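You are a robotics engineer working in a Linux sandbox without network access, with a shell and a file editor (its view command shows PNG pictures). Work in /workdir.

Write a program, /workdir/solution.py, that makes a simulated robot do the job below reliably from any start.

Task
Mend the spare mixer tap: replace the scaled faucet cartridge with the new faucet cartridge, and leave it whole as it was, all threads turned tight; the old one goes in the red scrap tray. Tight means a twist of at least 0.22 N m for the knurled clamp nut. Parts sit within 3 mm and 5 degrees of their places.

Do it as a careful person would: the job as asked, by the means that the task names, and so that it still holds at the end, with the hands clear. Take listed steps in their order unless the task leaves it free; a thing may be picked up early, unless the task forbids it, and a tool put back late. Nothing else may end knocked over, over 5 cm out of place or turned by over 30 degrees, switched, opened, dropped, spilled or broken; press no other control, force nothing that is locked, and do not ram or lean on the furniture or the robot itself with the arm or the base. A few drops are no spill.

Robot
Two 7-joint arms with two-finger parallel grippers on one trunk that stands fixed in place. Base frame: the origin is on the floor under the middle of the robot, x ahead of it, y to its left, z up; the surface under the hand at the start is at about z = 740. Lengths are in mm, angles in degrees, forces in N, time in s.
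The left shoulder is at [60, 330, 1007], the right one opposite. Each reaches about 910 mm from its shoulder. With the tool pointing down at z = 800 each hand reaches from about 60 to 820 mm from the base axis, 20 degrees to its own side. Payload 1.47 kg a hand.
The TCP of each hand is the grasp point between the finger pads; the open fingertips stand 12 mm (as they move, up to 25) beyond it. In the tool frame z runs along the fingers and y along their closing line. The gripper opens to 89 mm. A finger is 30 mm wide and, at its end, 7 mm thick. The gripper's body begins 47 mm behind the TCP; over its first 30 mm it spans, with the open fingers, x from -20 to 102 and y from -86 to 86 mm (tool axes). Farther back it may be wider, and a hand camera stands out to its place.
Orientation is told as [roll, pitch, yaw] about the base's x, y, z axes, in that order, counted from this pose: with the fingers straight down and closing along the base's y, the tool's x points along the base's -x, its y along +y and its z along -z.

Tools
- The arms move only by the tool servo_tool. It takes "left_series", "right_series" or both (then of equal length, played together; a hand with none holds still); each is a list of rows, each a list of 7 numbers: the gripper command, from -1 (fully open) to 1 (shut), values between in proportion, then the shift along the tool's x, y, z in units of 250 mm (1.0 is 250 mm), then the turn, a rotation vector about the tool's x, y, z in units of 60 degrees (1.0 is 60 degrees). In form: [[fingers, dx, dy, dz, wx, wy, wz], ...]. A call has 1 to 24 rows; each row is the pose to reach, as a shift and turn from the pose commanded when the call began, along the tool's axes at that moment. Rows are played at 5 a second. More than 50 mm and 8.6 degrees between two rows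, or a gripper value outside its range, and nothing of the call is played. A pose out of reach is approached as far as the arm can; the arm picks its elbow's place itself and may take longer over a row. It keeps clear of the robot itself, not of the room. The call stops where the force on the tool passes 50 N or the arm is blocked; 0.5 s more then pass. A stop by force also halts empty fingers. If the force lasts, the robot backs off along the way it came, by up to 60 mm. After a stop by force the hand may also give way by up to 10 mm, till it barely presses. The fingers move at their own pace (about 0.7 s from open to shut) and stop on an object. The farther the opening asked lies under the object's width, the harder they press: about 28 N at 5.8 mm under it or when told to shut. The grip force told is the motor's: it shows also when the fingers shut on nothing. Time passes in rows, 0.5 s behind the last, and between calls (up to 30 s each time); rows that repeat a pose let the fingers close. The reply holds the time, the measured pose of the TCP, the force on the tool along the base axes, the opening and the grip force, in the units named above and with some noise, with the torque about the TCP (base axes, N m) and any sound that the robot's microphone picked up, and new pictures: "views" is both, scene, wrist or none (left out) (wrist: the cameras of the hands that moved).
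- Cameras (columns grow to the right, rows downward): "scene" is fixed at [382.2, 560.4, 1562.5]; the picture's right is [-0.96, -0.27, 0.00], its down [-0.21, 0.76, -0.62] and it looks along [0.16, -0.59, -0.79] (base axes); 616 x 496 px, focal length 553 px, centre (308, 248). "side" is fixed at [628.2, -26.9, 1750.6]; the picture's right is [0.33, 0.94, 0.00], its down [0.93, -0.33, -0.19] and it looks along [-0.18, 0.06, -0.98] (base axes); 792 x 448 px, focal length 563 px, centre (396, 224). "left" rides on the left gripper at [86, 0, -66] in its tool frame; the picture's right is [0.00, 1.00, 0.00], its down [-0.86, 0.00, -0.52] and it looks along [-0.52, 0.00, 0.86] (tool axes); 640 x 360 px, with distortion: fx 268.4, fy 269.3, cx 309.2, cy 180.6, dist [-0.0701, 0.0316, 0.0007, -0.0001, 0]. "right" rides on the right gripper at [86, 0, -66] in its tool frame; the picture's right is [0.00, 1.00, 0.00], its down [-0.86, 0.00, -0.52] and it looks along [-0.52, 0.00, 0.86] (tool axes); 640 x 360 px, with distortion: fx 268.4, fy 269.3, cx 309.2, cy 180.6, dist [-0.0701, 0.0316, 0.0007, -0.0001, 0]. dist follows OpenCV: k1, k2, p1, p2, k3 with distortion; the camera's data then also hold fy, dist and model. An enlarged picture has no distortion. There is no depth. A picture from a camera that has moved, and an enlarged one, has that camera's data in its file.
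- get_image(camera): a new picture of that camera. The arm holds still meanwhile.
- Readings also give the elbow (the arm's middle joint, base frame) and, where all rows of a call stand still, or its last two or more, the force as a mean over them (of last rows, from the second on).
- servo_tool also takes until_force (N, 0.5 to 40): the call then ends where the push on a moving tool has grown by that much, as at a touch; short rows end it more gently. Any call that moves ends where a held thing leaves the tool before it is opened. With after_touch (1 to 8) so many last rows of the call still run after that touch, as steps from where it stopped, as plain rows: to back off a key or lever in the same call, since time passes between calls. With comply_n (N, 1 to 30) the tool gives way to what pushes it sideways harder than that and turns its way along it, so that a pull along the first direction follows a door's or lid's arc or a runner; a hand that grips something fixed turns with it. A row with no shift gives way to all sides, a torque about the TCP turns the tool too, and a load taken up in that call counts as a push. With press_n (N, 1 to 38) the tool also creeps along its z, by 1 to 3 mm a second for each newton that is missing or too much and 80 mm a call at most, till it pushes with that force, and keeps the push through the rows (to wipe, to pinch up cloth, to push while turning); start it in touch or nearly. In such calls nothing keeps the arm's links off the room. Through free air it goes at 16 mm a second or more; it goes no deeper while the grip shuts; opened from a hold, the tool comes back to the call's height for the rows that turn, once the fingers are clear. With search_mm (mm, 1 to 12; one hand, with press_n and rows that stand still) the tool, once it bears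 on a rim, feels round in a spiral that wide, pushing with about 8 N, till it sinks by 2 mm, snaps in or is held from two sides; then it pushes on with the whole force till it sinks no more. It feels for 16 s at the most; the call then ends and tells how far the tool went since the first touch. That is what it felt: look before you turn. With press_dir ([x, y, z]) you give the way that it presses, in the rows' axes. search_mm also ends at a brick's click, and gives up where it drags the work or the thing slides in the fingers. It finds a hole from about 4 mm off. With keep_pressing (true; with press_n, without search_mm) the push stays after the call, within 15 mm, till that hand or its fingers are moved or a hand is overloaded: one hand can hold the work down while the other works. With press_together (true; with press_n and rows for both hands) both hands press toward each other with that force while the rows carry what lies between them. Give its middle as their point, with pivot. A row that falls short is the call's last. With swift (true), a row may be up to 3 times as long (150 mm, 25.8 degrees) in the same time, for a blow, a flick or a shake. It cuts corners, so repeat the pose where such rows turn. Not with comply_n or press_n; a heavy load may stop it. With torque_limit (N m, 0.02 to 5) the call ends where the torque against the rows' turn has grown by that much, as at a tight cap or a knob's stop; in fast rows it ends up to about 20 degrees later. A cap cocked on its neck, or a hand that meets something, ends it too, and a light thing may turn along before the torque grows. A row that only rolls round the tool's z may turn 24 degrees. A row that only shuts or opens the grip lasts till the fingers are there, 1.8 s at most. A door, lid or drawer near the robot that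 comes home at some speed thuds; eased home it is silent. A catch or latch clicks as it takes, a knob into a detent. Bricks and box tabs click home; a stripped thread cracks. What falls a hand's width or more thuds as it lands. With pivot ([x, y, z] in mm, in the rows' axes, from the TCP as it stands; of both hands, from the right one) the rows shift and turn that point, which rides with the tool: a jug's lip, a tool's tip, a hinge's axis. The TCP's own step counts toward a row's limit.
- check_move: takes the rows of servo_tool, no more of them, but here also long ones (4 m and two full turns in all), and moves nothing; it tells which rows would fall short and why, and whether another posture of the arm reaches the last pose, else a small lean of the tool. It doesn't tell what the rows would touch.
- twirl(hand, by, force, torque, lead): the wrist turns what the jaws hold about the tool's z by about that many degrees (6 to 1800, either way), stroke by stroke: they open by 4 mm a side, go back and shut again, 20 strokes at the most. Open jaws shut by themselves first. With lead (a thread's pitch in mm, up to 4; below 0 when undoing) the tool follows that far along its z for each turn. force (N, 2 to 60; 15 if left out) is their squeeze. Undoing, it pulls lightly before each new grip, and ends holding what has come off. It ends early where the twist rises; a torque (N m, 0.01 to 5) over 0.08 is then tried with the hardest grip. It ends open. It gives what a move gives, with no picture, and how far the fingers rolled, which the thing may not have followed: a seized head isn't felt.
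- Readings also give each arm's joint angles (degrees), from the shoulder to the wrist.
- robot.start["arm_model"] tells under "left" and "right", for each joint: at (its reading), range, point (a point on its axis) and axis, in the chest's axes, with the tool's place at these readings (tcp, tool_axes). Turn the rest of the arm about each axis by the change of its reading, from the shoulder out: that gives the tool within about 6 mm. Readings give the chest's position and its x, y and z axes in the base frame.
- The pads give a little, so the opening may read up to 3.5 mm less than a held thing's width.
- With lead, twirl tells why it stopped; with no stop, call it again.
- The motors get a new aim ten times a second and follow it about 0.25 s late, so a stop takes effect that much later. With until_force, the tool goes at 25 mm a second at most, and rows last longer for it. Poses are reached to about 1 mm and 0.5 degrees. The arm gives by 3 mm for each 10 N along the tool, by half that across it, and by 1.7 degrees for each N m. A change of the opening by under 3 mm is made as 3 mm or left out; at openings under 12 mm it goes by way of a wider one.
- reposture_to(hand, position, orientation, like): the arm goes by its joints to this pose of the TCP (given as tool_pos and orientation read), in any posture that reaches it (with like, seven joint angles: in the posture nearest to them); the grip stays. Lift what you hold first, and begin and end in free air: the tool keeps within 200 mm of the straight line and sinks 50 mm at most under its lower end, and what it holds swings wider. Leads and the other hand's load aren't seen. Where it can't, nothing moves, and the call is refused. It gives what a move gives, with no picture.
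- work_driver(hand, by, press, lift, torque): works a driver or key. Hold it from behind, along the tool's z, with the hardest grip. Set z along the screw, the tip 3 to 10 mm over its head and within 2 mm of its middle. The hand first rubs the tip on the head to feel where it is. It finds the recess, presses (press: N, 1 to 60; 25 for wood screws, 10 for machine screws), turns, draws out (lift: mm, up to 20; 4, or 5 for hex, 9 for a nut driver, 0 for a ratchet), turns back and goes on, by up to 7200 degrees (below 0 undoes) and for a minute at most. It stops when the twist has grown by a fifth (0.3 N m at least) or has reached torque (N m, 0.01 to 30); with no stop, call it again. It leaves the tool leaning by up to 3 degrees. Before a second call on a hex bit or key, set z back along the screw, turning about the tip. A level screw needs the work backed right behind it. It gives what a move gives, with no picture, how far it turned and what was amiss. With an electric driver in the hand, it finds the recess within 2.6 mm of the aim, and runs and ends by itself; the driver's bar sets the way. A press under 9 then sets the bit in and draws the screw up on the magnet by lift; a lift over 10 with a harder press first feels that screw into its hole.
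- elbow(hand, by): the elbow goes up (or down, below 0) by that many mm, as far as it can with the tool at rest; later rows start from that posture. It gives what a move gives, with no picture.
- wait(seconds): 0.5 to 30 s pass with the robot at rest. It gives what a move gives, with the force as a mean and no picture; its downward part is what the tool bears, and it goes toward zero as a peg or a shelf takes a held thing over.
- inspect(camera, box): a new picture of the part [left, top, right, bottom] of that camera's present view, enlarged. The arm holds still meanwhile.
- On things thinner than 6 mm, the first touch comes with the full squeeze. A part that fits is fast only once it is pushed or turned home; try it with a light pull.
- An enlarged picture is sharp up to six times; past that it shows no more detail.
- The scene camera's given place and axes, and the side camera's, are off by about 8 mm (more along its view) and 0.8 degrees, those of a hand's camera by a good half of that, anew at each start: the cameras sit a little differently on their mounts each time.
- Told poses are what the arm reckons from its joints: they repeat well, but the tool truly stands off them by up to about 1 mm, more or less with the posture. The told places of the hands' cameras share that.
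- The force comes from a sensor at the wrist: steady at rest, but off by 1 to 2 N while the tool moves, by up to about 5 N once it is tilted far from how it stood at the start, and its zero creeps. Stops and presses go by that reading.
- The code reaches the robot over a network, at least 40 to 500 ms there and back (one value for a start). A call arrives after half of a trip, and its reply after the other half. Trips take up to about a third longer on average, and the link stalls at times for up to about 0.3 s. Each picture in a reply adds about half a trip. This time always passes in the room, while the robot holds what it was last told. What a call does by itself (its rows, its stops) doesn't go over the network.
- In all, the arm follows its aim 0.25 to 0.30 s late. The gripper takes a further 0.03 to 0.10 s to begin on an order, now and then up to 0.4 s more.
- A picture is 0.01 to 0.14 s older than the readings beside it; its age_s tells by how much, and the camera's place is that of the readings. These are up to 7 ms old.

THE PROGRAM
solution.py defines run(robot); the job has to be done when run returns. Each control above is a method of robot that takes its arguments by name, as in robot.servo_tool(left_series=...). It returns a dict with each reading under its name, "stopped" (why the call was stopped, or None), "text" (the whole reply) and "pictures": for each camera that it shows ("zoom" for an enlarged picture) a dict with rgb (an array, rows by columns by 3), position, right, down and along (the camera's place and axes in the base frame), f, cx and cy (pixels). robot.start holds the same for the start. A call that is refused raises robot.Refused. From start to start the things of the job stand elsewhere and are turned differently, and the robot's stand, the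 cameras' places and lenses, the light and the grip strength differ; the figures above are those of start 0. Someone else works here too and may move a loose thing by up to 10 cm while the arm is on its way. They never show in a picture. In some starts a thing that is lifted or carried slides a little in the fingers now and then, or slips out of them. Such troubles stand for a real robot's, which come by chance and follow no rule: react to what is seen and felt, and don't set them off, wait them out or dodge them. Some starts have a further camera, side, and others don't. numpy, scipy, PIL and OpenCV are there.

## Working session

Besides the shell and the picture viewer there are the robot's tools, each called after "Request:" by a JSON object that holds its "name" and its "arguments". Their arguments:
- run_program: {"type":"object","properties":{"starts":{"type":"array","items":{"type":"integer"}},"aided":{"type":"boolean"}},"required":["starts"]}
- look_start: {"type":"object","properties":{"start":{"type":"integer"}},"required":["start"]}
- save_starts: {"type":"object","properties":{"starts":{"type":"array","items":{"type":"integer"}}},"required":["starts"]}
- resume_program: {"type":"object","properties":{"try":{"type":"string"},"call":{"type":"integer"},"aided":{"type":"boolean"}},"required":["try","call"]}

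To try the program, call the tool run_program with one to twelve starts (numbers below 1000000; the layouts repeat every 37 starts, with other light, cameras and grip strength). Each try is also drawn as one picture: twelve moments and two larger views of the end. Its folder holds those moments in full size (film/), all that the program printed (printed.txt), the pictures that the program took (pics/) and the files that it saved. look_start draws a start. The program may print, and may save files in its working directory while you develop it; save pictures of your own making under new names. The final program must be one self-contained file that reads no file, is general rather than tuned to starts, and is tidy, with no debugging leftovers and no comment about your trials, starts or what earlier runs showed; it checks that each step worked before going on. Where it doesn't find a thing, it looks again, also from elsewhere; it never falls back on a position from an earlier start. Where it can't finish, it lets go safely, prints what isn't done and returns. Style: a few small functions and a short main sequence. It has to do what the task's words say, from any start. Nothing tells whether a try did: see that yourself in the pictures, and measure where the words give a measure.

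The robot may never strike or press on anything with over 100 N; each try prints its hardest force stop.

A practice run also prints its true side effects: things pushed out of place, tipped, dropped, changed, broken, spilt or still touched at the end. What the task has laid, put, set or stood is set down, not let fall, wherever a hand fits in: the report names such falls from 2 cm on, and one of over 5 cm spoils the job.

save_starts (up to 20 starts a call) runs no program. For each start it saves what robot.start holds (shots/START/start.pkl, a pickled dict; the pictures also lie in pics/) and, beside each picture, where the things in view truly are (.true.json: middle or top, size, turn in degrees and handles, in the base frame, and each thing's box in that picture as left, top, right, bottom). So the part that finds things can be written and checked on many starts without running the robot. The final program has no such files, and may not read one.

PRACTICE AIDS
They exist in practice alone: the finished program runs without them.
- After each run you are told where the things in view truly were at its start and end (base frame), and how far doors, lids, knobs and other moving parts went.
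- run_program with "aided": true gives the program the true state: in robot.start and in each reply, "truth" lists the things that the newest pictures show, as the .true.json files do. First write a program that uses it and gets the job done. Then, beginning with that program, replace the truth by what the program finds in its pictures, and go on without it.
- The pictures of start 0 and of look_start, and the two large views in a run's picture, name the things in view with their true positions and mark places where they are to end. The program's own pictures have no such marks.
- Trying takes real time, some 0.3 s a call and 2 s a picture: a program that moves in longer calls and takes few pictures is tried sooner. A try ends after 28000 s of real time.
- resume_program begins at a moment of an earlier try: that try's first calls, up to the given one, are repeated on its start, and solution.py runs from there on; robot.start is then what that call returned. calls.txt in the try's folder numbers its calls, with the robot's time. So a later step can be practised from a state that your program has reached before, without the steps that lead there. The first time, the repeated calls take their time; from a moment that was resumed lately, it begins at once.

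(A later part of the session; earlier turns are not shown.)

```bash
cd /workdir && wc -l final.py && sed -n 1,420p final.py
```

```text
1090 final.py
"""Mend the spare mixer tap: strip it, scrap the old cartridge, fit the new one and build the tap up again.

Things are found by fitting their coloured outlines to the hand cameras' pictures. The last millimetres are felt.
Lengths are in mm, angles in degrees, forces in N.
"""
import contextlib
import itertools
from collections import namedtuple

import cv2
import numpy as np
from numpy.linalg import norm
from scipy.spatial.transform import Rotation

MAT = 748.0         # height of the work mat
CLEAR = 970.0       # at this height the hand and its load pass over the tap
REACH = 688.0       # from the shoulder, at that height
TIGHT = 0.40        # N m for the clamp nut, well over the 0.22 asked
STROKE = 300.0      # one turn of the wrist
PLAY = 26.0         # the jaws open this much wider than a part
PITCH = 1.5         # of the nut's thread
TRIES = 15          # for each step
UP = np.array([0.0, 0.0, 1.0])


class Miss(Exception):
    """A try has failed, and another may work."""


class Stuck(Exception):
    """The job cannot go on."""


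# ---------------------------------------------------------------------------------------------- geometry

def wrap(angle):
    return (angle + 180) % 360 - 180


def turn(yaw, pitch=0.0, roll=0.0):
    return Rotation.from_euler('ZYX', [yaw, pitch, roll], degrees=True).as_matrix()


class Pose(namedtuple('Pose', 'at axes')):
    """A frame. A thing's z runs up its axis and its x along the spout, the handle or the key lug.
    A hand's z runs up its fingers and its x toward its camera."""

    @property
    def yaw(self):
        return np.degrees(np.arctan2(self.axes[1, 0] - self.axes[0, 1], self.axes[0, 0] + self.axes[1, 1]))

    @property
    def lean(self):
        """What is left of its turn after the yaw, as a level rotation vector."""
        return Rotation.from_matrix(self.axes @ turn(-self.yaw)).as_rotvec(degrees=True)

    @property
    def upright(self):
        """The cosine of its tilt: 1 the right way up, 0 on its side, -1 upside down."""
        return self.axes[2, 2]

    def place(self, points):
        return np.asarray(points) @ self.axes.T + self.at

    def local(self, points):
        return (np.asarray(points) - self.at) @ self.axes

    def then(self, other):
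        return Pose(self.place(other.at), self.axes @ other.axes)

    def seen_from(self, other):
        return Pose(other.local(self.at), other.axes.T @ self.axes)

    def moved(self, way, yaw=0.0):
        return Pose(self.at + way, turn(yaw) @ self.axes)


def level(xy, z, yaw):
    return Pose(np.array([xy[0], xy[1], z], float), turn(yaw))


def axes_of(x, z):
    y = np.cross(z, x) / norm(np.cross(z, x))
    return np.column_stack([np.cross(y, z), y, z])


def apart(a, b):
    return norm(np.subtract(a[:2], b[:2]))


def box(x, y, z):
    return np.array(list(itertools.product(x, y, z)), float)


def rings(*circles):
    """Points of circles round the z axis, each given as (radius, height)."""
    angles = np.radians(np.arange(0, 360, 15))
    return np.array([(r * np.cos(a), r * np.sin(a), z) for r, z in circles for a in angles])


def slab(x, y, z, radius):
    """A box with rounded upright edges."""
    corners = box((x[0] + radius, x[1] - radius), (y[0] + radius, y[1] - radius), z)
    return (corners[:, None] + rings((radius, 0))[::2]).reshape(-1, 3)


def bar(*sections):
    """A bar along x through sections, each given as (x, half width, bottom, top)."""
    return np.vstack([box([x], (-w, w), (low, high)) for x, w, low, high in sections])


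def cartridge(body, top):
    return [(body, rings((17.5, 0), (17.5, 36))), (top, rings((11.5, 36), (11.5, 50))), (top, box((-5, 5), (-5, 5), (50, 72)))]


def fingertip(gap):
    """How far the fingertips stand beyond the TCP."""
    return np.interp(gap, [0, 22, 35, 47, 55, 70, 89], [24.5, 25.2, 24.8, 23.3, 22.1, 18.7, 12])


def fingers(gap):
    """Points of both fingers in the hand's frame."""
    tip, across = -fingertip(gap), np.linspace(-16, 16, 4)
    layers = ((tip, 8), (tip + 12, 12), (tip + 25, 16), (25, 32), (50, 50))
    finger = np.vstack([box(across, np.linspace(gap / 2, gap / 2 + thick, 3), [z]) for z, thick in layers])
    return [finger, finger * [1, -1, 1]]


GRIPPER_BODY = np.vstack([box(np.linspace(-20, 102, 9), np.linspace(-86, 86, 12), (47, 62)),
                          box(np.linspace(-40, 115, 11), np.linspace(-86, 86, 12), (77, 110, 145))])

# Each thing as convex pieces with their colours; later pieces cover earlier ones.
SHAPES = {
    'mat': [('mat', slab((-160, 160), (-390, 390), [0], 12))],
    'tap': [('wood', slab((-50, 99), (-94.5, 94.5), (0, 20), 8)), ('any', slab((-27, 27), (-77, 77), (20, 26), 22)),
            ('any', rings((29, 26), (29, 118))), ('any', box((0, 122), (-18, 18), (60, 115))),
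            ('stack', rings((29, 118), (29, 140), (19, 168))), ('stack', box((0, 88), (-14, 14), (155, 173)))],
    'tray': [('red', slab((-53, 53), (-53, 53), (4, 25), 12))],
    'lever': [('wall', rings((17.5, 0), (15, 19))), ('metal', bar((10, 10, 12, 22), (53, 8.5, 19, 26))),
              ('metal', bar((53, 8.5, 19, 26), (83, 10, 25, 31))), ('metal', rings((15, 20), (12, 26)) - [2, 0, 0])],
    'dome': [('wall', rings((27, 0), (27, 16))), ('metal', rings((27, 17), (24.5, 27), (15, 33))), ('hole', rings((11.5, 33)))],
    'nut': [('brass', rings((23.2, 0), (23.2, 16))), ('hole', rings((10.5, 15.5)))],
    'old': cartridge('khaki', 'khaki'),
    'new': cartridge('blue', 'white'),
}
LUG = box((17, 21), (-2.5, 2.5), (24, 31.5))

# width: between the jaws. grip: the TCP over the part's foot. turns: the ways the jaws can lie.
# foot: how much of it one hand may cover and leave its top to the other. height: its top over its foot.
# tips: the opening at which the fingertips feel that top. seat: its foot over the mat when on the tap.
# proud: how far it stands over its seat until it is pressed or screwed home. perch: how far, when it rests on a rim.
Part = namedtuple('Part', 'width grip turns foot height tips seat proud perch')
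PARTS = {
    'lever': Part(35, 26.5, (0, 180), 10, 26, 0, 142, 1, 10),
    'dome': Part(54, 24.5, range(0, 360, 45), 21, 33, 24, 104, 1, 17),
    'nut': Part(47, 25, range(0, 360, 15), 14.5, 16, 34, 107, 4.5, 14),
    'old': Part(10, 77.5, range(0, 360, 90), 31, 72, 0, 84, 0, 34),
    'new': Part(10, 77.5, range(0, 360, 90), 31, 72, 0, 84, 0, 34),
}
# The ways a thing can lie, as (pitch, roll); the first is the right way up.
RESTS = {'mat': [(0, 0)], 'tap': [(0, 0)], 'tray': [(0, 0)], 'lever': [(20, 0), (183, 0), (0, 90), (0, -90)],
         'dome': [(0, 0), (180, 0), (90, 0)], 'nut': [(0, 0), (180, 0), (90, 0)],
         'old': [(0, 0), (90, 0)], 'new': [(0, 0), (90, 0)]}


def points_of(name):
    return np.vstack([piece for _, piece in SHAPES[name]])


def pieces_of(name, pose):
    return [(colour, pose.place(piece)) for colour, piece in SHAPES[name]]


def middle_of(name):
    points = points_of(name)
    return (points.min(0) + points.max(0)) / 2 * [1, 1, name in PARTS]


def resting(name, xy, floor, axes):
    """The pose of a thing that lies on a level floor with its middle over xy."""
    middle = axes @ middle_of(name)
    lowest = (points_of(name) @ axes[2]).min() * (name in PARTS)
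    return Pose(np.array([xy[0] - middle[0], xy[1] - middle[1], floor - lowest]), axes)


# ------------------------------------------------------------------------------------------------ vision

# Each colour as a band of log(red / blue), counted from the mat's value. Shadows leave this ratio as it is.
BANDS = {'mat': (-0.15, 0.15), 'metal': (0.2, 0.68), 'wood': (0.45, 1.35), 'brass': (1.0, 9), 'blue': (-9, -0.25),
         'white': (0.12, 0.6), 'khaki': (0.25, 1.3), 'hole': (-9, 0.22), 'wall': (0.15, 1.2)}
# The least score at which a thing counts as found.
FOUND = {'mat': 0.4, 'tap': 0.62, 'tray': 0.5, 'lever': 0.52, 'dome': 0.48, 'nut': 0.4, 'old': 0.65, 'new': 0.4}


class View:
    """A picture as maps that tell, from -1 to 1, how well each pixel has each colour."""

    def __init__(self, picture, shift=0.0, tint=(0.0, 0.0)):
        lens = np.array([[picture['f'], 0, picture['cx']], [0, picture['fy'], picture['cy']], [0, 0, 1]])
        self.rgb = cv2.undistort(picture['rgb'], lens, np.array(picture['dist']))
        self.origin, self.focal = np.array(picture['position']) + shift, picture['f']
        self.matrix = lens @ np.array([picture['right'], picture['down'], picture['along']])
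        logs = np.log(cv2.GaussianBlur(self.rgb.astype(np.float32), (0, 0), 0.8) + 6)
        self.warmth = logs[..., 0] - logs[..., 2] - tint[0]
        self.redness = logs[..., 0] - logs[..., 1] - tint[1]
        red, glare = np.clip((self.redness - 0.8) / 0.1, -1, 1), np.clip((logs[..., 0] - 5.44) / 0.06, -1, 1)
        self.maps = {colour: np.clip(np.minimum(self.warmth - low, high - self.warmth) / 0.08, -1, -red)
                     for colour, (low, high) in BANDS.items()}
        self.maps.update({shiny: np.maximum(self.maps[shiny], np.minimum(glare, -red)) for shiny in ('metal', 'brass', 'white')})
        self.maps.update(dict.fromkeys(('any', 'stack'), red * np.nan))
        self.maps.update(red=red, wall=np.clip(self.maps['wall'], 0, 0.5), mat=np.maximum(self.maps['mat'], red))
        self.glaring, self.seen = glare > -1, np.ones_like(red)

    def project(self, points):
        rays = (np.asarray(points) - self.origin) @ self.matrix.T
        return rays[..., :2] / np.maximum(rays[..., 2:], 5)

    def scale(self, point):
        """Pixels for each mm at a point."""
        return self.focal / norm(point - self.origin)

    def share(self, points):
        """How many of some points lie within the picture, from 0 to 1."""
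        pixels = self.project(points)
        return ((pixels > 0) & (pixels < self.seen.shape[::-1])).all(1).mean()

    def mask(self, points, margin=0, corner=(0, 0), shape=None):
        mask = np.zeros(shape or self.seen.shape, np.uint8)
        outline = cv2.convexHull(np.round((self.project(points) - corner) * 16).astype(np.int32))
        cv2.fillConvexPoly(mask, outline, 1, shift=4)
        if margin:
            cv2.polylines(mask, [outline], True, 1, 2 * margin, shift=4)
        return mask > 0

    def hide(self, points):
        self.seen[self.mask(points, 2)] = 0

    def match(self, pieces, rim=3.0):
        """How well coloured pieces, and a rim of other colour round them, agree with the picture: from -1 to 1."""
        points = np.vstack([piece for _, piece in pieces])
        pixels, margin = self.project(points), max(2, round(rim * self.scale(points.mean(0))))
        low = np.maximum(pixels.min(0) - margin, 0).astype(int)
        high = np.minimum(pixels.max(0) + margin + 2, self.seen.shape[::-1]).astype(int)
        if (high - low).min() < 4:
            return -1.0
        window = np.s_[low[1]:high[1], low[0]:high[0]]
        agreement = np.full(self.seen[window].shape, np.nan, np.float32)
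        for sign, grown in ((-1, margin), (1, 0)):
            for colour, piece in pieces:
                np.copyto(agreement, sign * self.maps[colour][window], where=self.mask(piece, grown, low, agreement.shape))
        in_picture = min(1, 2 * np.prod(high - low) / np.prod(np.ptp(pixels, axis=0) + 2 * margin))
        return float(np.nansum(agreement * self.seen[window]) / max(1, np.isfinite(agreement).sum()) * in_picture)


def climb(score, steps, start=(0, 0, 0)):
    """Pattern search for the highest score. Gives the place and the score."""
    best, top = np.array(start, float), score(start)
    ways = [sign * way for way in np.diag(steps) if way.any() for sign in (1, -1)]
    for size in 0.5 ** np.arange(6):
        gained = True
        while gained:
            gained = False
            for way in ways:
                value = score(best + size * way)
                if value > top:
                    best, top, gained = best + size * way, value, True
    return best, top


def best_of(fits):
    return max(fits, key=lambda fit: fit[1], default=(None, -1))


def is_round(name, axes):
    return name in ('nut', 'dome', 'new') and abs(axes[2, 2]) > 0.9


def refine(view, name, pose, step=2.0):
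    """Slide and turn a pose till it fits the picture best. Gives the pose and its score."""
    arm = pose.axes @ middle_of(name)

    def tried(change):
        return pose.moved([change[0], change[1], 0] + arm - turn(change[2]) @ arm, change[2])
    steps = [step, step, 0 if is_round(name, pose.axes) else min(8, 4 * step)]
    change, score = climb(lambda change: view.match(pieces_of(name, tried(change))), steps)
    return tried(change), score


def search(view, name, floor, rests, former_yaw=0):
    """Try a thing, in some ways to lie, wherever the picture shows its colour. Gives the best pose and its score."""
    step = {'mat': 80, 'tap': 30, 'tray': 25}.get(name, 12)
    colour = next(colour for colour, _ in SHAPES[name] if colour != 'wall')
    shown, height, places = view.maps[colour] * view.seen > 0, middle_of(name)[2], []
    for xy in box(np.arange(300, 850, step), np.arange(-600, 500, step), [0])[:, :2]:
        if floor(xy):
            middle = np.array([*xy, floor(xy) + height])
            (u, v), r = view.project(middle).astype(int), int(1.4 * step * view.scale(middle)) + 1
            if shown[max(v - r, 0):max(v + r, 0), max(u - r, 0):max(u + r, 0)].sum() > r * r / 2:
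                places.append(xy)
    fits = []
    for rest in rests:
        yaws = [former_yaw] if is_round(name, turn(0, *rest)) else range(0, 360, 20)
        rough = []
        for axes in [turn(yaw, *rest) for yaw in yaws]:
            poses = [resting(name, xy, floor(xy), axes) for xy in places]
            rough += sorted(((view.match(pieces_of(name, pose), step / 3), pose) for pose in poses), key=lambda fit: -fit[0])[:2]
        fits += [refine(view, name, pose, step / 3) for _, pose in sorted(rough, key=lambda fit: -fit[0])[:8]]
    return best_of((pose, score * view.share(pose.place(points_of(name))) ** (name in PARTS)) for pose, score in fits)


def mat_tint(view):
    """The colour of the mat, which is the coolest large surface on the table."""
    pixels = view.project(box(range(330, 820, 10), range(-600, 450, 10), [MAT])).astype(int)
    u, v = pixels[((pixels > 0) & (pixels < view.seen.shape[::-1])).all(1)].T
    mat = abs(view.warmth[v, u] - np.percentile(view.warmth[v, u], 20)) < 0.1
    return np.median(view.warmth[v, u][mat]), np.median(view.redness[v, u][mat])


def camera_shift(view, pose):
    """How far a hand's camera sits from its told place, from where the wide open fingertips show."""
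    light = view.rgb.max(2).astype(np.float32)
    black, bright = np.percentile(light[-len(light) // 5:], 15), np.percentile(light, 60)
    view.maps['dark'] = np.clip(1 - 2.5 * (light - black) / (bright - black), -1, 1)
    tips = [[('any', box((-19, 19), (side * 41, side * 56), (2, 10))), ('dark', box((-15, 15), (side * 44.45, side * 51.45), (-12, 2)))]
            for side in (1, -1)]

    def score(shift):
        return sum(view.match([(colour, pose.place(piece - shift)) for colour, piece in tip], 2.5) for tip in tips)
    starts = sorted(box(*[range(-15, 16, 5)] * 3), key=score)[-8:]
    return best_of(climb(score, [2, 2, 2], start) for start in starts)[0]


# ------------------------------------------------------------------------------------------------ motion

class Hand:
    """An arm with its gripper and its camera. load names the part that it holds, and grasp is its pose on that part."""

    def __init__(self, robot, side):
        self.robot, self.side, self.sign = robot, side, 1 if side == 'left' else -1
        self.shoulder = np.array([60.0, 330.0 * self.sign])
        self.load = self.grasp = self.other = None
        self.opening, self.width, self.heard, self.cramped = 89, 0, '', False
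        self.read(robot.start)
        plain = View(robot.start['pictures'][side])
        self.tint, self.camera = mat_tint(plain), camera_shift(plain, self.pose)
        self.first_view = self.view(robot.start)

    def read(self, reply):
        roll, pitch, yaw = reply[self.side + '_orientation']
        self.pose = Pose(np.array(reply[self.side + '_tool_pos'], float), turn(yaw + 180, -pitch, -roll))
        self.force, self.twist = np.array(reply[self.side + '_force']), reply[self.side + '_moment'][2]
        self.gap, self.joints = reply[self.side + '_finger_gap'], reply[self.side + '_joint angles']
        self.heard += ''.join(line for line in reply.get('text', '').splitlines() if 'heard' in line)

    def view(self, reply=None):
        """A picture from the hand's camera, less what the fingers and their load cover."""
        reply = reply or self.robot.get_image(camera=self.side)
        view = View(reply['pictures'][self.side], self.pose.axes @ self.camera, self.tint)
        for points in fingers(self.gap):
            view.hide(self.pose.place(points))
        if self.load:
            view.hide(self.pose.place(self.grasp.local(points_of(self.load))))
        return view

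    def bearing(self, at):
        return np.degrees(np.arctan2(at[1] - self.shoulder[1], at[0] - self.shoulder[0]))

    def wrist(self, pose):
        return wrap(pose.yaw - self.bearing(pose.at))

    def reaches(self, pose):
        centre = pose.place(247 * UP)
        return abs(self.wrist(pose)) < 170 and np.hypot(apart(centre, self.shoulder) - 76, centre[2] - 1007) < 636

    def can_take(self, name, pose):
        at_ease = 420 < apart(pose.at, self.shoulder) < REACH - 10
        return at_ease and any(self.reaches(pose.then(grasp)) for grasp in grasps(name, pose)[0])

    def over(self, at, yaw=None):
        """The highest pose of use over a place. Unless a yaw is asked, the camera is on the shoulder's side."""
        height = 760 + np.sqrt(max(646 ** 2 - (apart(at, self.shoulder) - 76) ** 2, 0))
        return level(at, min(height, CLEAR), self.bearing(at) - 150 * self.sign if yaw is None else yaw)

    def play(self, rows, **options):
        """Run rows of shifts and turns in the hand's frame. Gives why the call stopped, if it did."""
        rows = np.array(rows, float) / [250, -250, -250, 60, -60, -60]
        series = [[1 - self.opening / 44.5, *row] for row in rows.tolist()]
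        reply = self.robot.servo_tool(**{self.side + '_series': series}, **options)
        self.read(reply)
        stopped = reply['stopped'] or ''
        if self.load and (self.gap < self.width - 4 or 'left the tool' in stopped):
            self.let_go()
            raise Miss('the fingers are empty')
        return '' if 'left the tool' in stopped else stopped

    def jaws(self, opening):
        if opening != self.opening:
            self.opening = opening
            self.play([[0] * 6])

    def open_for(self, width):
        self.width = width
        self.jaws(width + PLAY)

    def shut(self, name):
        """Shut on a part, and give way to it if it pushes from the side."""
        free = self.force
        self.jaws(0)
        if abs(self.gap - self.width) > 4.5:
            self.let_go()
            raise Miss('the grip is not right')
        self.load = name
        for _ in range(2):
            push = (self.force - free) @ self.pose.axes[:, 1]
            if abs(push) > 2:
                self.play([[0, 0.25 * push, 0, 0, 0, 0]] * 2)

    def let_go(self):
        self.load = None
        self.open_for(self.width)
```

```bash
cd /workdir && sed -n 420,800p final.py
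```

```text
        self.open_for(self.width)

    def back_off(self, by):
        self.play([[0, 0, by * share, 0, 0, 0] for share in (0.5, 1)])

    def laying(self, at, floor):
        """The pose in which the load is set down at a place."""
        tipped = turn(0, *RESTS[self.load][0]) if self.grasp.upright > 0.8 else np.eye(3)
        return resting(self.load, at, floor, self.over(at).axes @ self.grasp.axes.T @ tipped)

    def press(self, force, rows=10, **options):
        return self.play([[0] * 6] * rows, press_n=force, **options)

    def stroke(self, by, rise=0.0, pace=23.5, **options):
        """Roll about the hand's own axis, anticlockwise from above."""
        count = max(1, int(np.ceil(abs(by) / pace)))
        return self.play(np.outer(np.arange(1, count + 1) / count, [0, 0, rise, 0, 0, by]), **options)

    def feel(self, at, force=4):
        """Creep to a place, unless something is in the way. Tells whether it was."""
        way = self.pose.local(at)
        count = int(np.clip(np.ceil(norm(way) / 4), 1, 24))
        return bool(self.play(np.outer(np.arange(1, count + 1) / count, [*way, 0, 0, 0]), until_force=force))

    def move(self, target, within=1.2):
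        """Go straight to a pose. The wrist turns the way that keeps it in its range."""
        for _ in range(5):
            here = self.pose
            way, tip = target.at - here.at, target.lean - here.lean
            swing = self.wrist(target) - self.wrist(here) + self.bearing(target.at) - self.bearing(here.at)
            angle = norm(tip) + abs(swing)
            if norm(way) < within and np.hypot(norm(tip), swing) < 0.7 * within:
                return
            count = int(1.5 * max(norm(way) / 48, angle / 8.2)) + 1
            steps, rows = np.linspace(0, 1, min(count, 23) + 1)[1:], []
            for share in (3 * steps ** 2 - 2 * steps ** 3) * min(1, 23 / count):
                axes = Rotation.from_rotvec(here.lean + share * tip, degrees=True).as_matrix() @ turn(here.yaw + share * swing)
                rows.append([*share * way @ here.axes, *Rotation.from_matrix(here.axes.T @ axes).as_rotvec(degrees=True)])
            if self.play(rows + rows[-1:]):
                raise Miss('the hand met something')
        if norm(target.at - self.pose.at) > within + 3:
            self.cramped = True
            raise Miss('the arm fell short')

    def unfold(self, toward):
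        """Bring the arm, high over the bench, into the posture with the upper arm leaning forward, if it finds a way."""
        bearing = -self.sign * np.clip(-self.sign * self.bearing(toward), -10, 45)
        x, y = self.shoulder + 560 * turn(bearing)[:2, 0]
        self.cramped = False
        with contextlib.suppress(self.robot.Refused):
            self.read(self.robot.reposture_to(hand=self.side, position=[x, y, 1050], orientation=[0, 0, bearing + 30 * self.sign],
                                              like=[-self.sign * bearing, 20, 0, 80, 0, 80, -150]))

    def rise(self):
        """Get clear of the bench and of the other hand, with the fingers pointing down."""
        if self.pose.upright < 0.5:
            self.move(self.pose.then(level((0, 0), 130, 0)), 10)
            self.move(self.over(self.pose.at), 6)
        top = self.over(self.pose.at, self.pose.yaw)
        if self.pose.at[2] < top.at[2] - 6:
            self.move(top, 6)

    def park(self):
        home = level((300, 420 * self.sign), 1020, 180 + 45 * self.sign)
        if apart(self.pose.at, home.at) > 30:
            self.rise()
            self.move(home, 15)

    def travel(self, target, within=1.2):
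        """Go to a pose: up, across and down, with the other hand out of the way."""
        self.other.park()
        top = self.over(target.at, target.yaw)
        swing = self.wrist(top) - self.wrist(self.pose)
        if apart(self.pose.at, top.at) > 10 or abs(swing) > 20 or self.cramped or self.pose.upright < 0.5:
            self.rise()
            if self.cramped or (self.joints[1] < 0 and apart(top.at, self.shoulder) > 500):
                self.unfold(top.at)
            swing = self.wrist(top) - self.wrist(self.pose)
            if abs(swing) > 45:
                self.stroke(swing)
            self.move(top, 6)
        self.move(target, within)


# --------------------------------------------------------------------------------------------- the bench

class Bench:
    """The two hands, and what is known of the things before them."""

    def __init__(self, robot):
        self.hands = right, left = Hand(robot, 'right'), Hand(robot, 'left')
        right.other, left.other = left, right
        self.worker, self.eye = None, right                 # the hand that works at the tap, and the one that looks
        self.poses = {}                                     # of the things that stand loose
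        self.on_tap = {'lever', 'dome', 'nut', 'old'}
        self.fallen = set()                                 # the parts that were lost, and may lie any way up
        self.needed, self.best = dict(FOUND), 0             # a search in vain lowers the score needed to the best it saw
        self.pushes = []                                    # from where the part that is wanted has been pushed
        self.failures = 0                                   # of the step at hand
        self.seated = {}                                    # for each seat, the height felt before the tap was stripped

    def covers(self, name, at, margin=0):
        outline, local = SHAPES[name][0][1][:, :2], self.poses[name].local([at[0], at[1], MAT])[:2]
        return bool((local > outline.min(0) - margin).all() and (local < outline.max(0) + margin).all())

    def floor(self, name, at):
        """The height at which a thing would lie at a place, or None where it is not sought."""
        if name != 'mat' and not self.covers('mat', at, 25):
            return None
        under = [rise for other, rise in (('tap', 20), ('tray', 4)) if name in PARTS and self.covers(other, at)]
        return MAT + sum(under)

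    def screen(self, view, name):
        """Blank out of a view what could be taken for a part: the table, glare on the base and tray, and the other things."""
        mat, base, tray = (view.mask(self.poses[ground].place(SHAPES[ground][0][1] * size))
                           for ground, size in (('mat', 0.97), ('tap', 1), ('tray', 1)))
        view.seen *= mat & ~((base | tray) & view.glaring)
        for other, pose in self.poses.items():
            for colour, piece in pieces_of(other, pose):
                if other != name and colour not in ('mat', 'red') and (colour != 'wood' or name == 'old'):
                    view.hide(piece)

    def spot(self, views, name):
        """Find a thing in some views: where it was, or else anywhere. Tells whether it shows."""
        for view in views:
            if name in PARTS:
                self.screen(view, name)
        pose, score = best_of(refine(view, name, self.poses[name]) for view in views if name in self.poses)
        if score < FOUND[name] + 0.1 or name in self.fallen:
            rests = RESTS[name] if name in self.fallen else RESTS[name][:1]
            yaw = pose.yaw if pose else 0
            other, rival = best_of(search(view, name, lambda at: self.floor(name, at), rests, yaw) for view in views)
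            if rival > score + 0.08 * (score > FOUND[name]):
                pose, score = other, rival
        self.best = max(self.best, score)
        if score < self.needed[name]:
            return False
        self.poses[name] = pose
        if score > FOUND[name]:
            self.needed[name] = FOUND[name]
        return True

    def look(self, name, at):
        """Look for a thing from over a place, or from as near to it as a hand gets."""
        if name == 'tap' and self.worker:
            self.eye = self.worker
        elif apart(at, self.eye.shoulder) > max(REACH + 10, apart(at, self.eye.other.shoulder)):
            self.eye = self.eye.other
        hand = self.eye
        way = np.subtract(at[:2], hand.shoulder)
        hand.travel(hand.over(hand.shoulder + way * min(1, REACH / norm(way))), 6)
        return self.spot([hand.view()], name)

    def locate(self, name):
        """Find a thing and see it from above. If it is not at its last place, look from all over the bench."""
        last = self.poses[name].at if name in self.poses else self.eye.pose.at
        places = sorted(box((460, 640), range(-400, 401, 200), [0]), key=lambda at: apart(at, last))
        if name in PARTS and name not in self.poses:
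            self.fallen.add(name)
        self.best = 0
        for at in [last] + places:
            for _ in range(4):
                if not self.look(name, at):
                    break
                if apart(self.poses[name].at, at) < 30:
                    self.on_tap.discard(name)
                    return self.poses[name]
                at = self.poses[name].at
        if name in PARTS:
            self.poses.pop(name, None)
            self.on_tap |= self.fallen & {name}
        self.needed[name] = FOUND[name] * np.clip(0.65 * self.best / FOUND[name], 0.42, 1)
        raise Miss(f'cannot see the {name}')

    def verify(self, view, name, within):
        """Find a part in a view from close by. It has to be about where it was."""
        self.screen(view, name)
        pose, score = refine(view, name, self.poses[name])
        if score < 0.25 * self.needed[name] / FOUND[name] or apart(pose.at, self.poses[name].at) > within:
            raise Miss('it is not where it was')
        self.poses[name] = pose
        return pose

    def room(self, points, but=None):
        """The least distance from points to the things that rise above the lowest, and to the leaflet behind the mat."""
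        least = (self.poses['mat'].at[0] + 170 + 0.55 * (points[:, 2] - 740) - points[:, 0]).min()
        for name, pose in [*self.poses.items(), *((name, self.seat(name)) for name in self.on_tap)]:
            frame = level(pose.at, 0, pose.yaw)
            local = frame.local(points)
            for colour, piece in pieces_of(name, pose):
                low, high = frame.local(piece).min(0), frame.local(piece).max(0)
                if name != but and colour not in ('mat', 'stack') and high[2] > points[:, 2].min():
                    outside = np.maximum((low - local) * [1, 1, 0], local - high)
                    within_rim = (-outside[:, :2].max(1) - 4) * (name == 'tray')
                    least = min(least, np.maximum(norm(outside.clip(0), axis=1), within_rim).min())
        return least

    def elbow_room(self, hand, name, pose, gap):
        """The room that a hand has at a pose by a part; none if it cannot get there. The fingers need less than the body."""
        body, tips = pose.place(GRIPPER_BODY), pose.place(np.vstack(fingers(gap)))
        return min(self.room(body, name), self.room(tips, name) + 3) if hand.reaches(pose) else 0

    def free_spot(self, hand, users):
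        """A pose on the mat for a hand's load: clear of all else, in reach of its users, and near the tap.
        The little ground that both hands reach is kept for passing things between them."""
        name, choices = hand.load, []
        for x, y, _ in box(range(-110, 111, 20), range(-320, 321, 20), [0]):
            pose = hand.laying(self.poses['mat'].place([x, y, 0]), MAT)
            at = pose.at
            if all(user.can_take(name, pose) for user in users) and apart(at, hand.pose.at) > 90:
                room = min(self.room(np.vstack([pose.place(points_of(name)), pose.at + rings((50, 5), (25, 5))])),
                           self.elbow_room(hand, name, pose.then(hand.grasp), hand.width + PLAY), 120 - abs(x), 35)
                shared = apart(at, hand.other.shoulder) < REACH + 40
                choices += [(pose, room - 0.03 * apart(at, self.poses['tap'].at) - 0.07 * abs(x + 10) - 18 * shared)] * bool(room > 5)
        if not choices:
            raise Stuck('there is no free place on the mat')
        return best_of(choices)[0]

    def seat(self, name):
        """A part's pose on the tap. A cartridge's key lug points away from the spout."""
        return self.poses['tap'].then(level((0, 0), PARTS[name].seat, 180 * (name in ('old', 'new'))))


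# ------------------------------------------------------------------------------------- handling the parts

def grip(hand, name, grasp, quarter=0):
    """Shut on a part. A first grip and a quarter turn to a second one bring its axis onto the hand's."""
    hand.shut(name)
    if quarter:
        hand.let_go()
        hand.stroke(quarter)
        hand.shut(name)
    hand.grasp = grasp.then(level((0, 0), 0, quarter))


def find_lug(bench, hand):
    """Turn the hand over the new cartridge till its key lug shows, and take the cartridge's yaw from that."""
    for by in (0, 100, 200, 300):
        pose = bench.poses['new']
        high = hand.over(pose.at)
        eye = level(pose.at, min(pose.at[2] + 160, high.at[2]), high.yaw + by * hand.sign)
        if bench.elbow_room(hand, 'new', eye, hand.gap) < 10:
            eye = hand.over(pose.at, eye.yaw)
        hand.travel(eye, 6)
        view = hand.view()
        pose = refine(view, 'new', pose)[0]
        turned = [pose._replace(axes=turn(eye.yaw + off)) for off in range(-60, 61)]
        pose, score = best_of((pose, view.match([('white', pose.place(LUG))], 2)) for pose in turned)
        if score > 0.42:
            bench.poses['new'] = pose
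            return
    raise Miss('cannot see the key lug')


def grasps(name, pose):
    """The poses of a hand on a part as it lies, and the width between the jaws. A fallen part is taken by its foot."""
    part = PARTS[name]
    if pose.upright > 0.8:
        return [level((0, 0), part.grip, by) for by in part.turns], part.width
    if pose.upright < -0.8:
        tips, (x, y, _), turns = pose.place(part.foot * UP), pose.axes[:, 1], part.turns
    else:
        tips, (x, y, _), turns = pose.place((part.foot - 15) * UP) - 9 * UP, pose.axes[:, 2], (0, 180)
    width, yaw = np.ptp(SHAPES[name][0][1][:, 0]), np.degrees(np.arctan2(y, x))
    return [level(tips, tips[2] + fingertip(width), yaw + by).seen_from(pose) for by in turns], width


def hinders(grasp):
    """Whether a hand has its camera over its load's top, in the other hand's way."""
    return grasp.axes[2, 0] > 0.8


def turned_over(bench, hand, view, name):
    """Tell whether a part that lies flat is the other way up than it looked, and put its pose right.
    The lever has a red dot on top, and fingertips sink into an upturned nut or dome."""
    pose, part, start = bench.poses[name], PARTS[name], hand.pose
    if name in ('old', 'new') or abs(pose.upright) < 0.8:
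        return False
    middle = pose.place(middle_of(name))
    floor = bench.floor(name, middle) or MAT
    if name == 'lever':
        dots = cv2.morphologyEx(view.redness, cv2.MORPH_TOPHAT, np.ones((13, 13)))
        right_way = dots[view.mask(pose.place(rings((32, part.height * (pose.upright > 0)))))].max() > 0.45
    else:
        hand.jaws(0)
        right_way = hand.feel([*middle[:2], floor + part.height + fingertip(0) - 8])
        hand.move(start, 3)
    if right_way == (pose.upright > 0):
        return False
    bench.poses[name] = resting(name, middle, floor, turn(pose.yaw + 180, *RESTS[name][not right_way]))
    return True


def pushes_along(bench, hand, name, way):
    """The poses from which the shut fingers can push a part one way, each with its merit. The lower, the surer."""
    pose = bench.poses[name]
    points, core = pose.place(points_of(name)), pose.place(SHAPES[name][0][1]).mean(0)
    in_lane = points[abs(np.cross(points - core, way)[:, 2]) < 25]
    behind, bottom = core + way * (min((in_lane - core) @ way) - 22), points[:, 2].min()
    for yaw, lean, height in box(range(0, 360, 30), (0, 20), (6, 26, 32)):
        tips = np.array([*behind[:2], MAT + height + lean / 4])
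        if bottom < tips[2] < points[:, 2].max() - 5:
            start = Pose(tips, turn(yaw, lean)).then(level((0, 0), fingertip(0), 0))
            room = min(bench.elbow_room(hand, name, start.moved(by * way), 0) for by in (0, 35, 70))
            tried = sum(norm(start.at - earlier) < 18 for earlier in bench.pushes)
            if room > 4:
                yield start, min(room, 15) - 0.1 * lean - 0.7 * (tips[2] - bottom) - 25 * tried


def push_clear(bench, hand, name):
    """Push a part toward open ground on the mat. Tells whether there was a way to do it."""
    pose, pushes = bench.poses[name], []
    choices, width = grasps(name, pose)
    for way in rings((1, 0)):
        end = pose.moved(55 * way)
        gain = min(20, max(bench.elbow_room(hand, name, end.then(grasp), width + PLAY) for grasp in choices))
        gain += sum(min(10, bench.room(pose.place(points_of(name)) + by * way, name)) for by in (10, 30, 55))
        gain += 0.1 * (apart(end.at, bench.poses['tap'].at) - abs(end.at[0] - bench.poses['mat'].at[0]))
        if bench.covers('mat', end.at, -30):
            pushes += [((start, way), gain + merit) for start, merit in pushes_along(bench, hand, name, way)]
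    if not pushes:
        return False
    start, way = best_of(pushes)[0]
    bench.pushes.append(start.at)
    bench.fallen.add(name)
    hand.jaws(0)
    hand.travel(start.moved(45 * UP), 3)
    hand.feel(start.at, 5)
    hand.feel(hand.pose.at + 70 * way, 8)
    hand.feel(hand.pose.at - 8 * way, 8)
    return True


def pick_up(bench, hand, name, sure=False):
    """Take a loose part, looking at it again on the way down."""
    if name == 'new' and bench.poses[name].upright > 0.8:
        find_lug(bench, hand)
    pose = bench.poses[name]
    choices, width = grasps(name, pose)

    def room(grasp, by=0):
        return bench.elbow_room(hand, name, pose.then(grasp).moved(0, by), width + PLAY)

    def swing(grasp, by=0):
        return hand.wrist(pose.then(grasp).moved(0, by)) - hand.wrist(hand.pose)
    grasp = max(choices, key=lambda grasp: min(room(grasp), 20) - 0.02 * abs(swing(grasp)) - 12 * hinders(grasp))
    may_lean = name in bench.fallen and bench.room(pose.place(points_of(name)), name) < 3 and len(bench.pushes) < 3
    if (room(grasp) < 4 or may_lean) and push_clear(bench, hand, name):
        raise Miss('it had to be pushed clear')
    if room(grasp) < 1:
        raise Miss('there is no room to take it')
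    quarters = [q for q in (90, -90) if len(choices) > 2 and abs(swing(grasp, q) - swing(grasp)) < 100
                and min(room(grasp, q / 2), room(grasp, q)) > 8]
    hand.open_for(width)
    hand.travel(pose.then(grasp).moved(45 * UP), 3)
    view = hand.view()
    target = bench.verify(view, name, 15).then(grasp)
    if name in bench.fallen and not sure and turned_over(bench, hand, view, name):
        return pick_up(bench, hand, name, True)
    hand.open_for(width)
    hand.move(target.moved(45 * UP), 2)
    if hand.feel(target.at, 5) and hand.pose.at[2] > target.at[2] + 3:
        raise Miss('the fingers met something')
    hand.move(bench.verify(hand.view(), name, 6).then(grasp))
    grip(hand, name, grasp, *quarters[:1])
    del bench.poses[name]
    bench.pushes = []


def put_down(bench, hand, pose):
    """Set a hand's load down by feel. One that touches early hangs askew, and a light push turns it flat."""
    name, target, bench.eye = hand.load, pose.then(hand.grasp), hand
    hand.travel(target.moved(min(70, hand.over(target.at).at[2] - target.at[2]) * UP), 3)
    if not hand.feel(target.at - 15 * UP):
        raise Miss('there is nothing under it')
    if hand.pose.at[2] > target.at[2] + 20:
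        hand.feel(target.at + 5 * UP, 10)
        bench.fallen.add(name)
    hand.let_go()
    bench.poses[name] = pose
    bench.locate(name)
```

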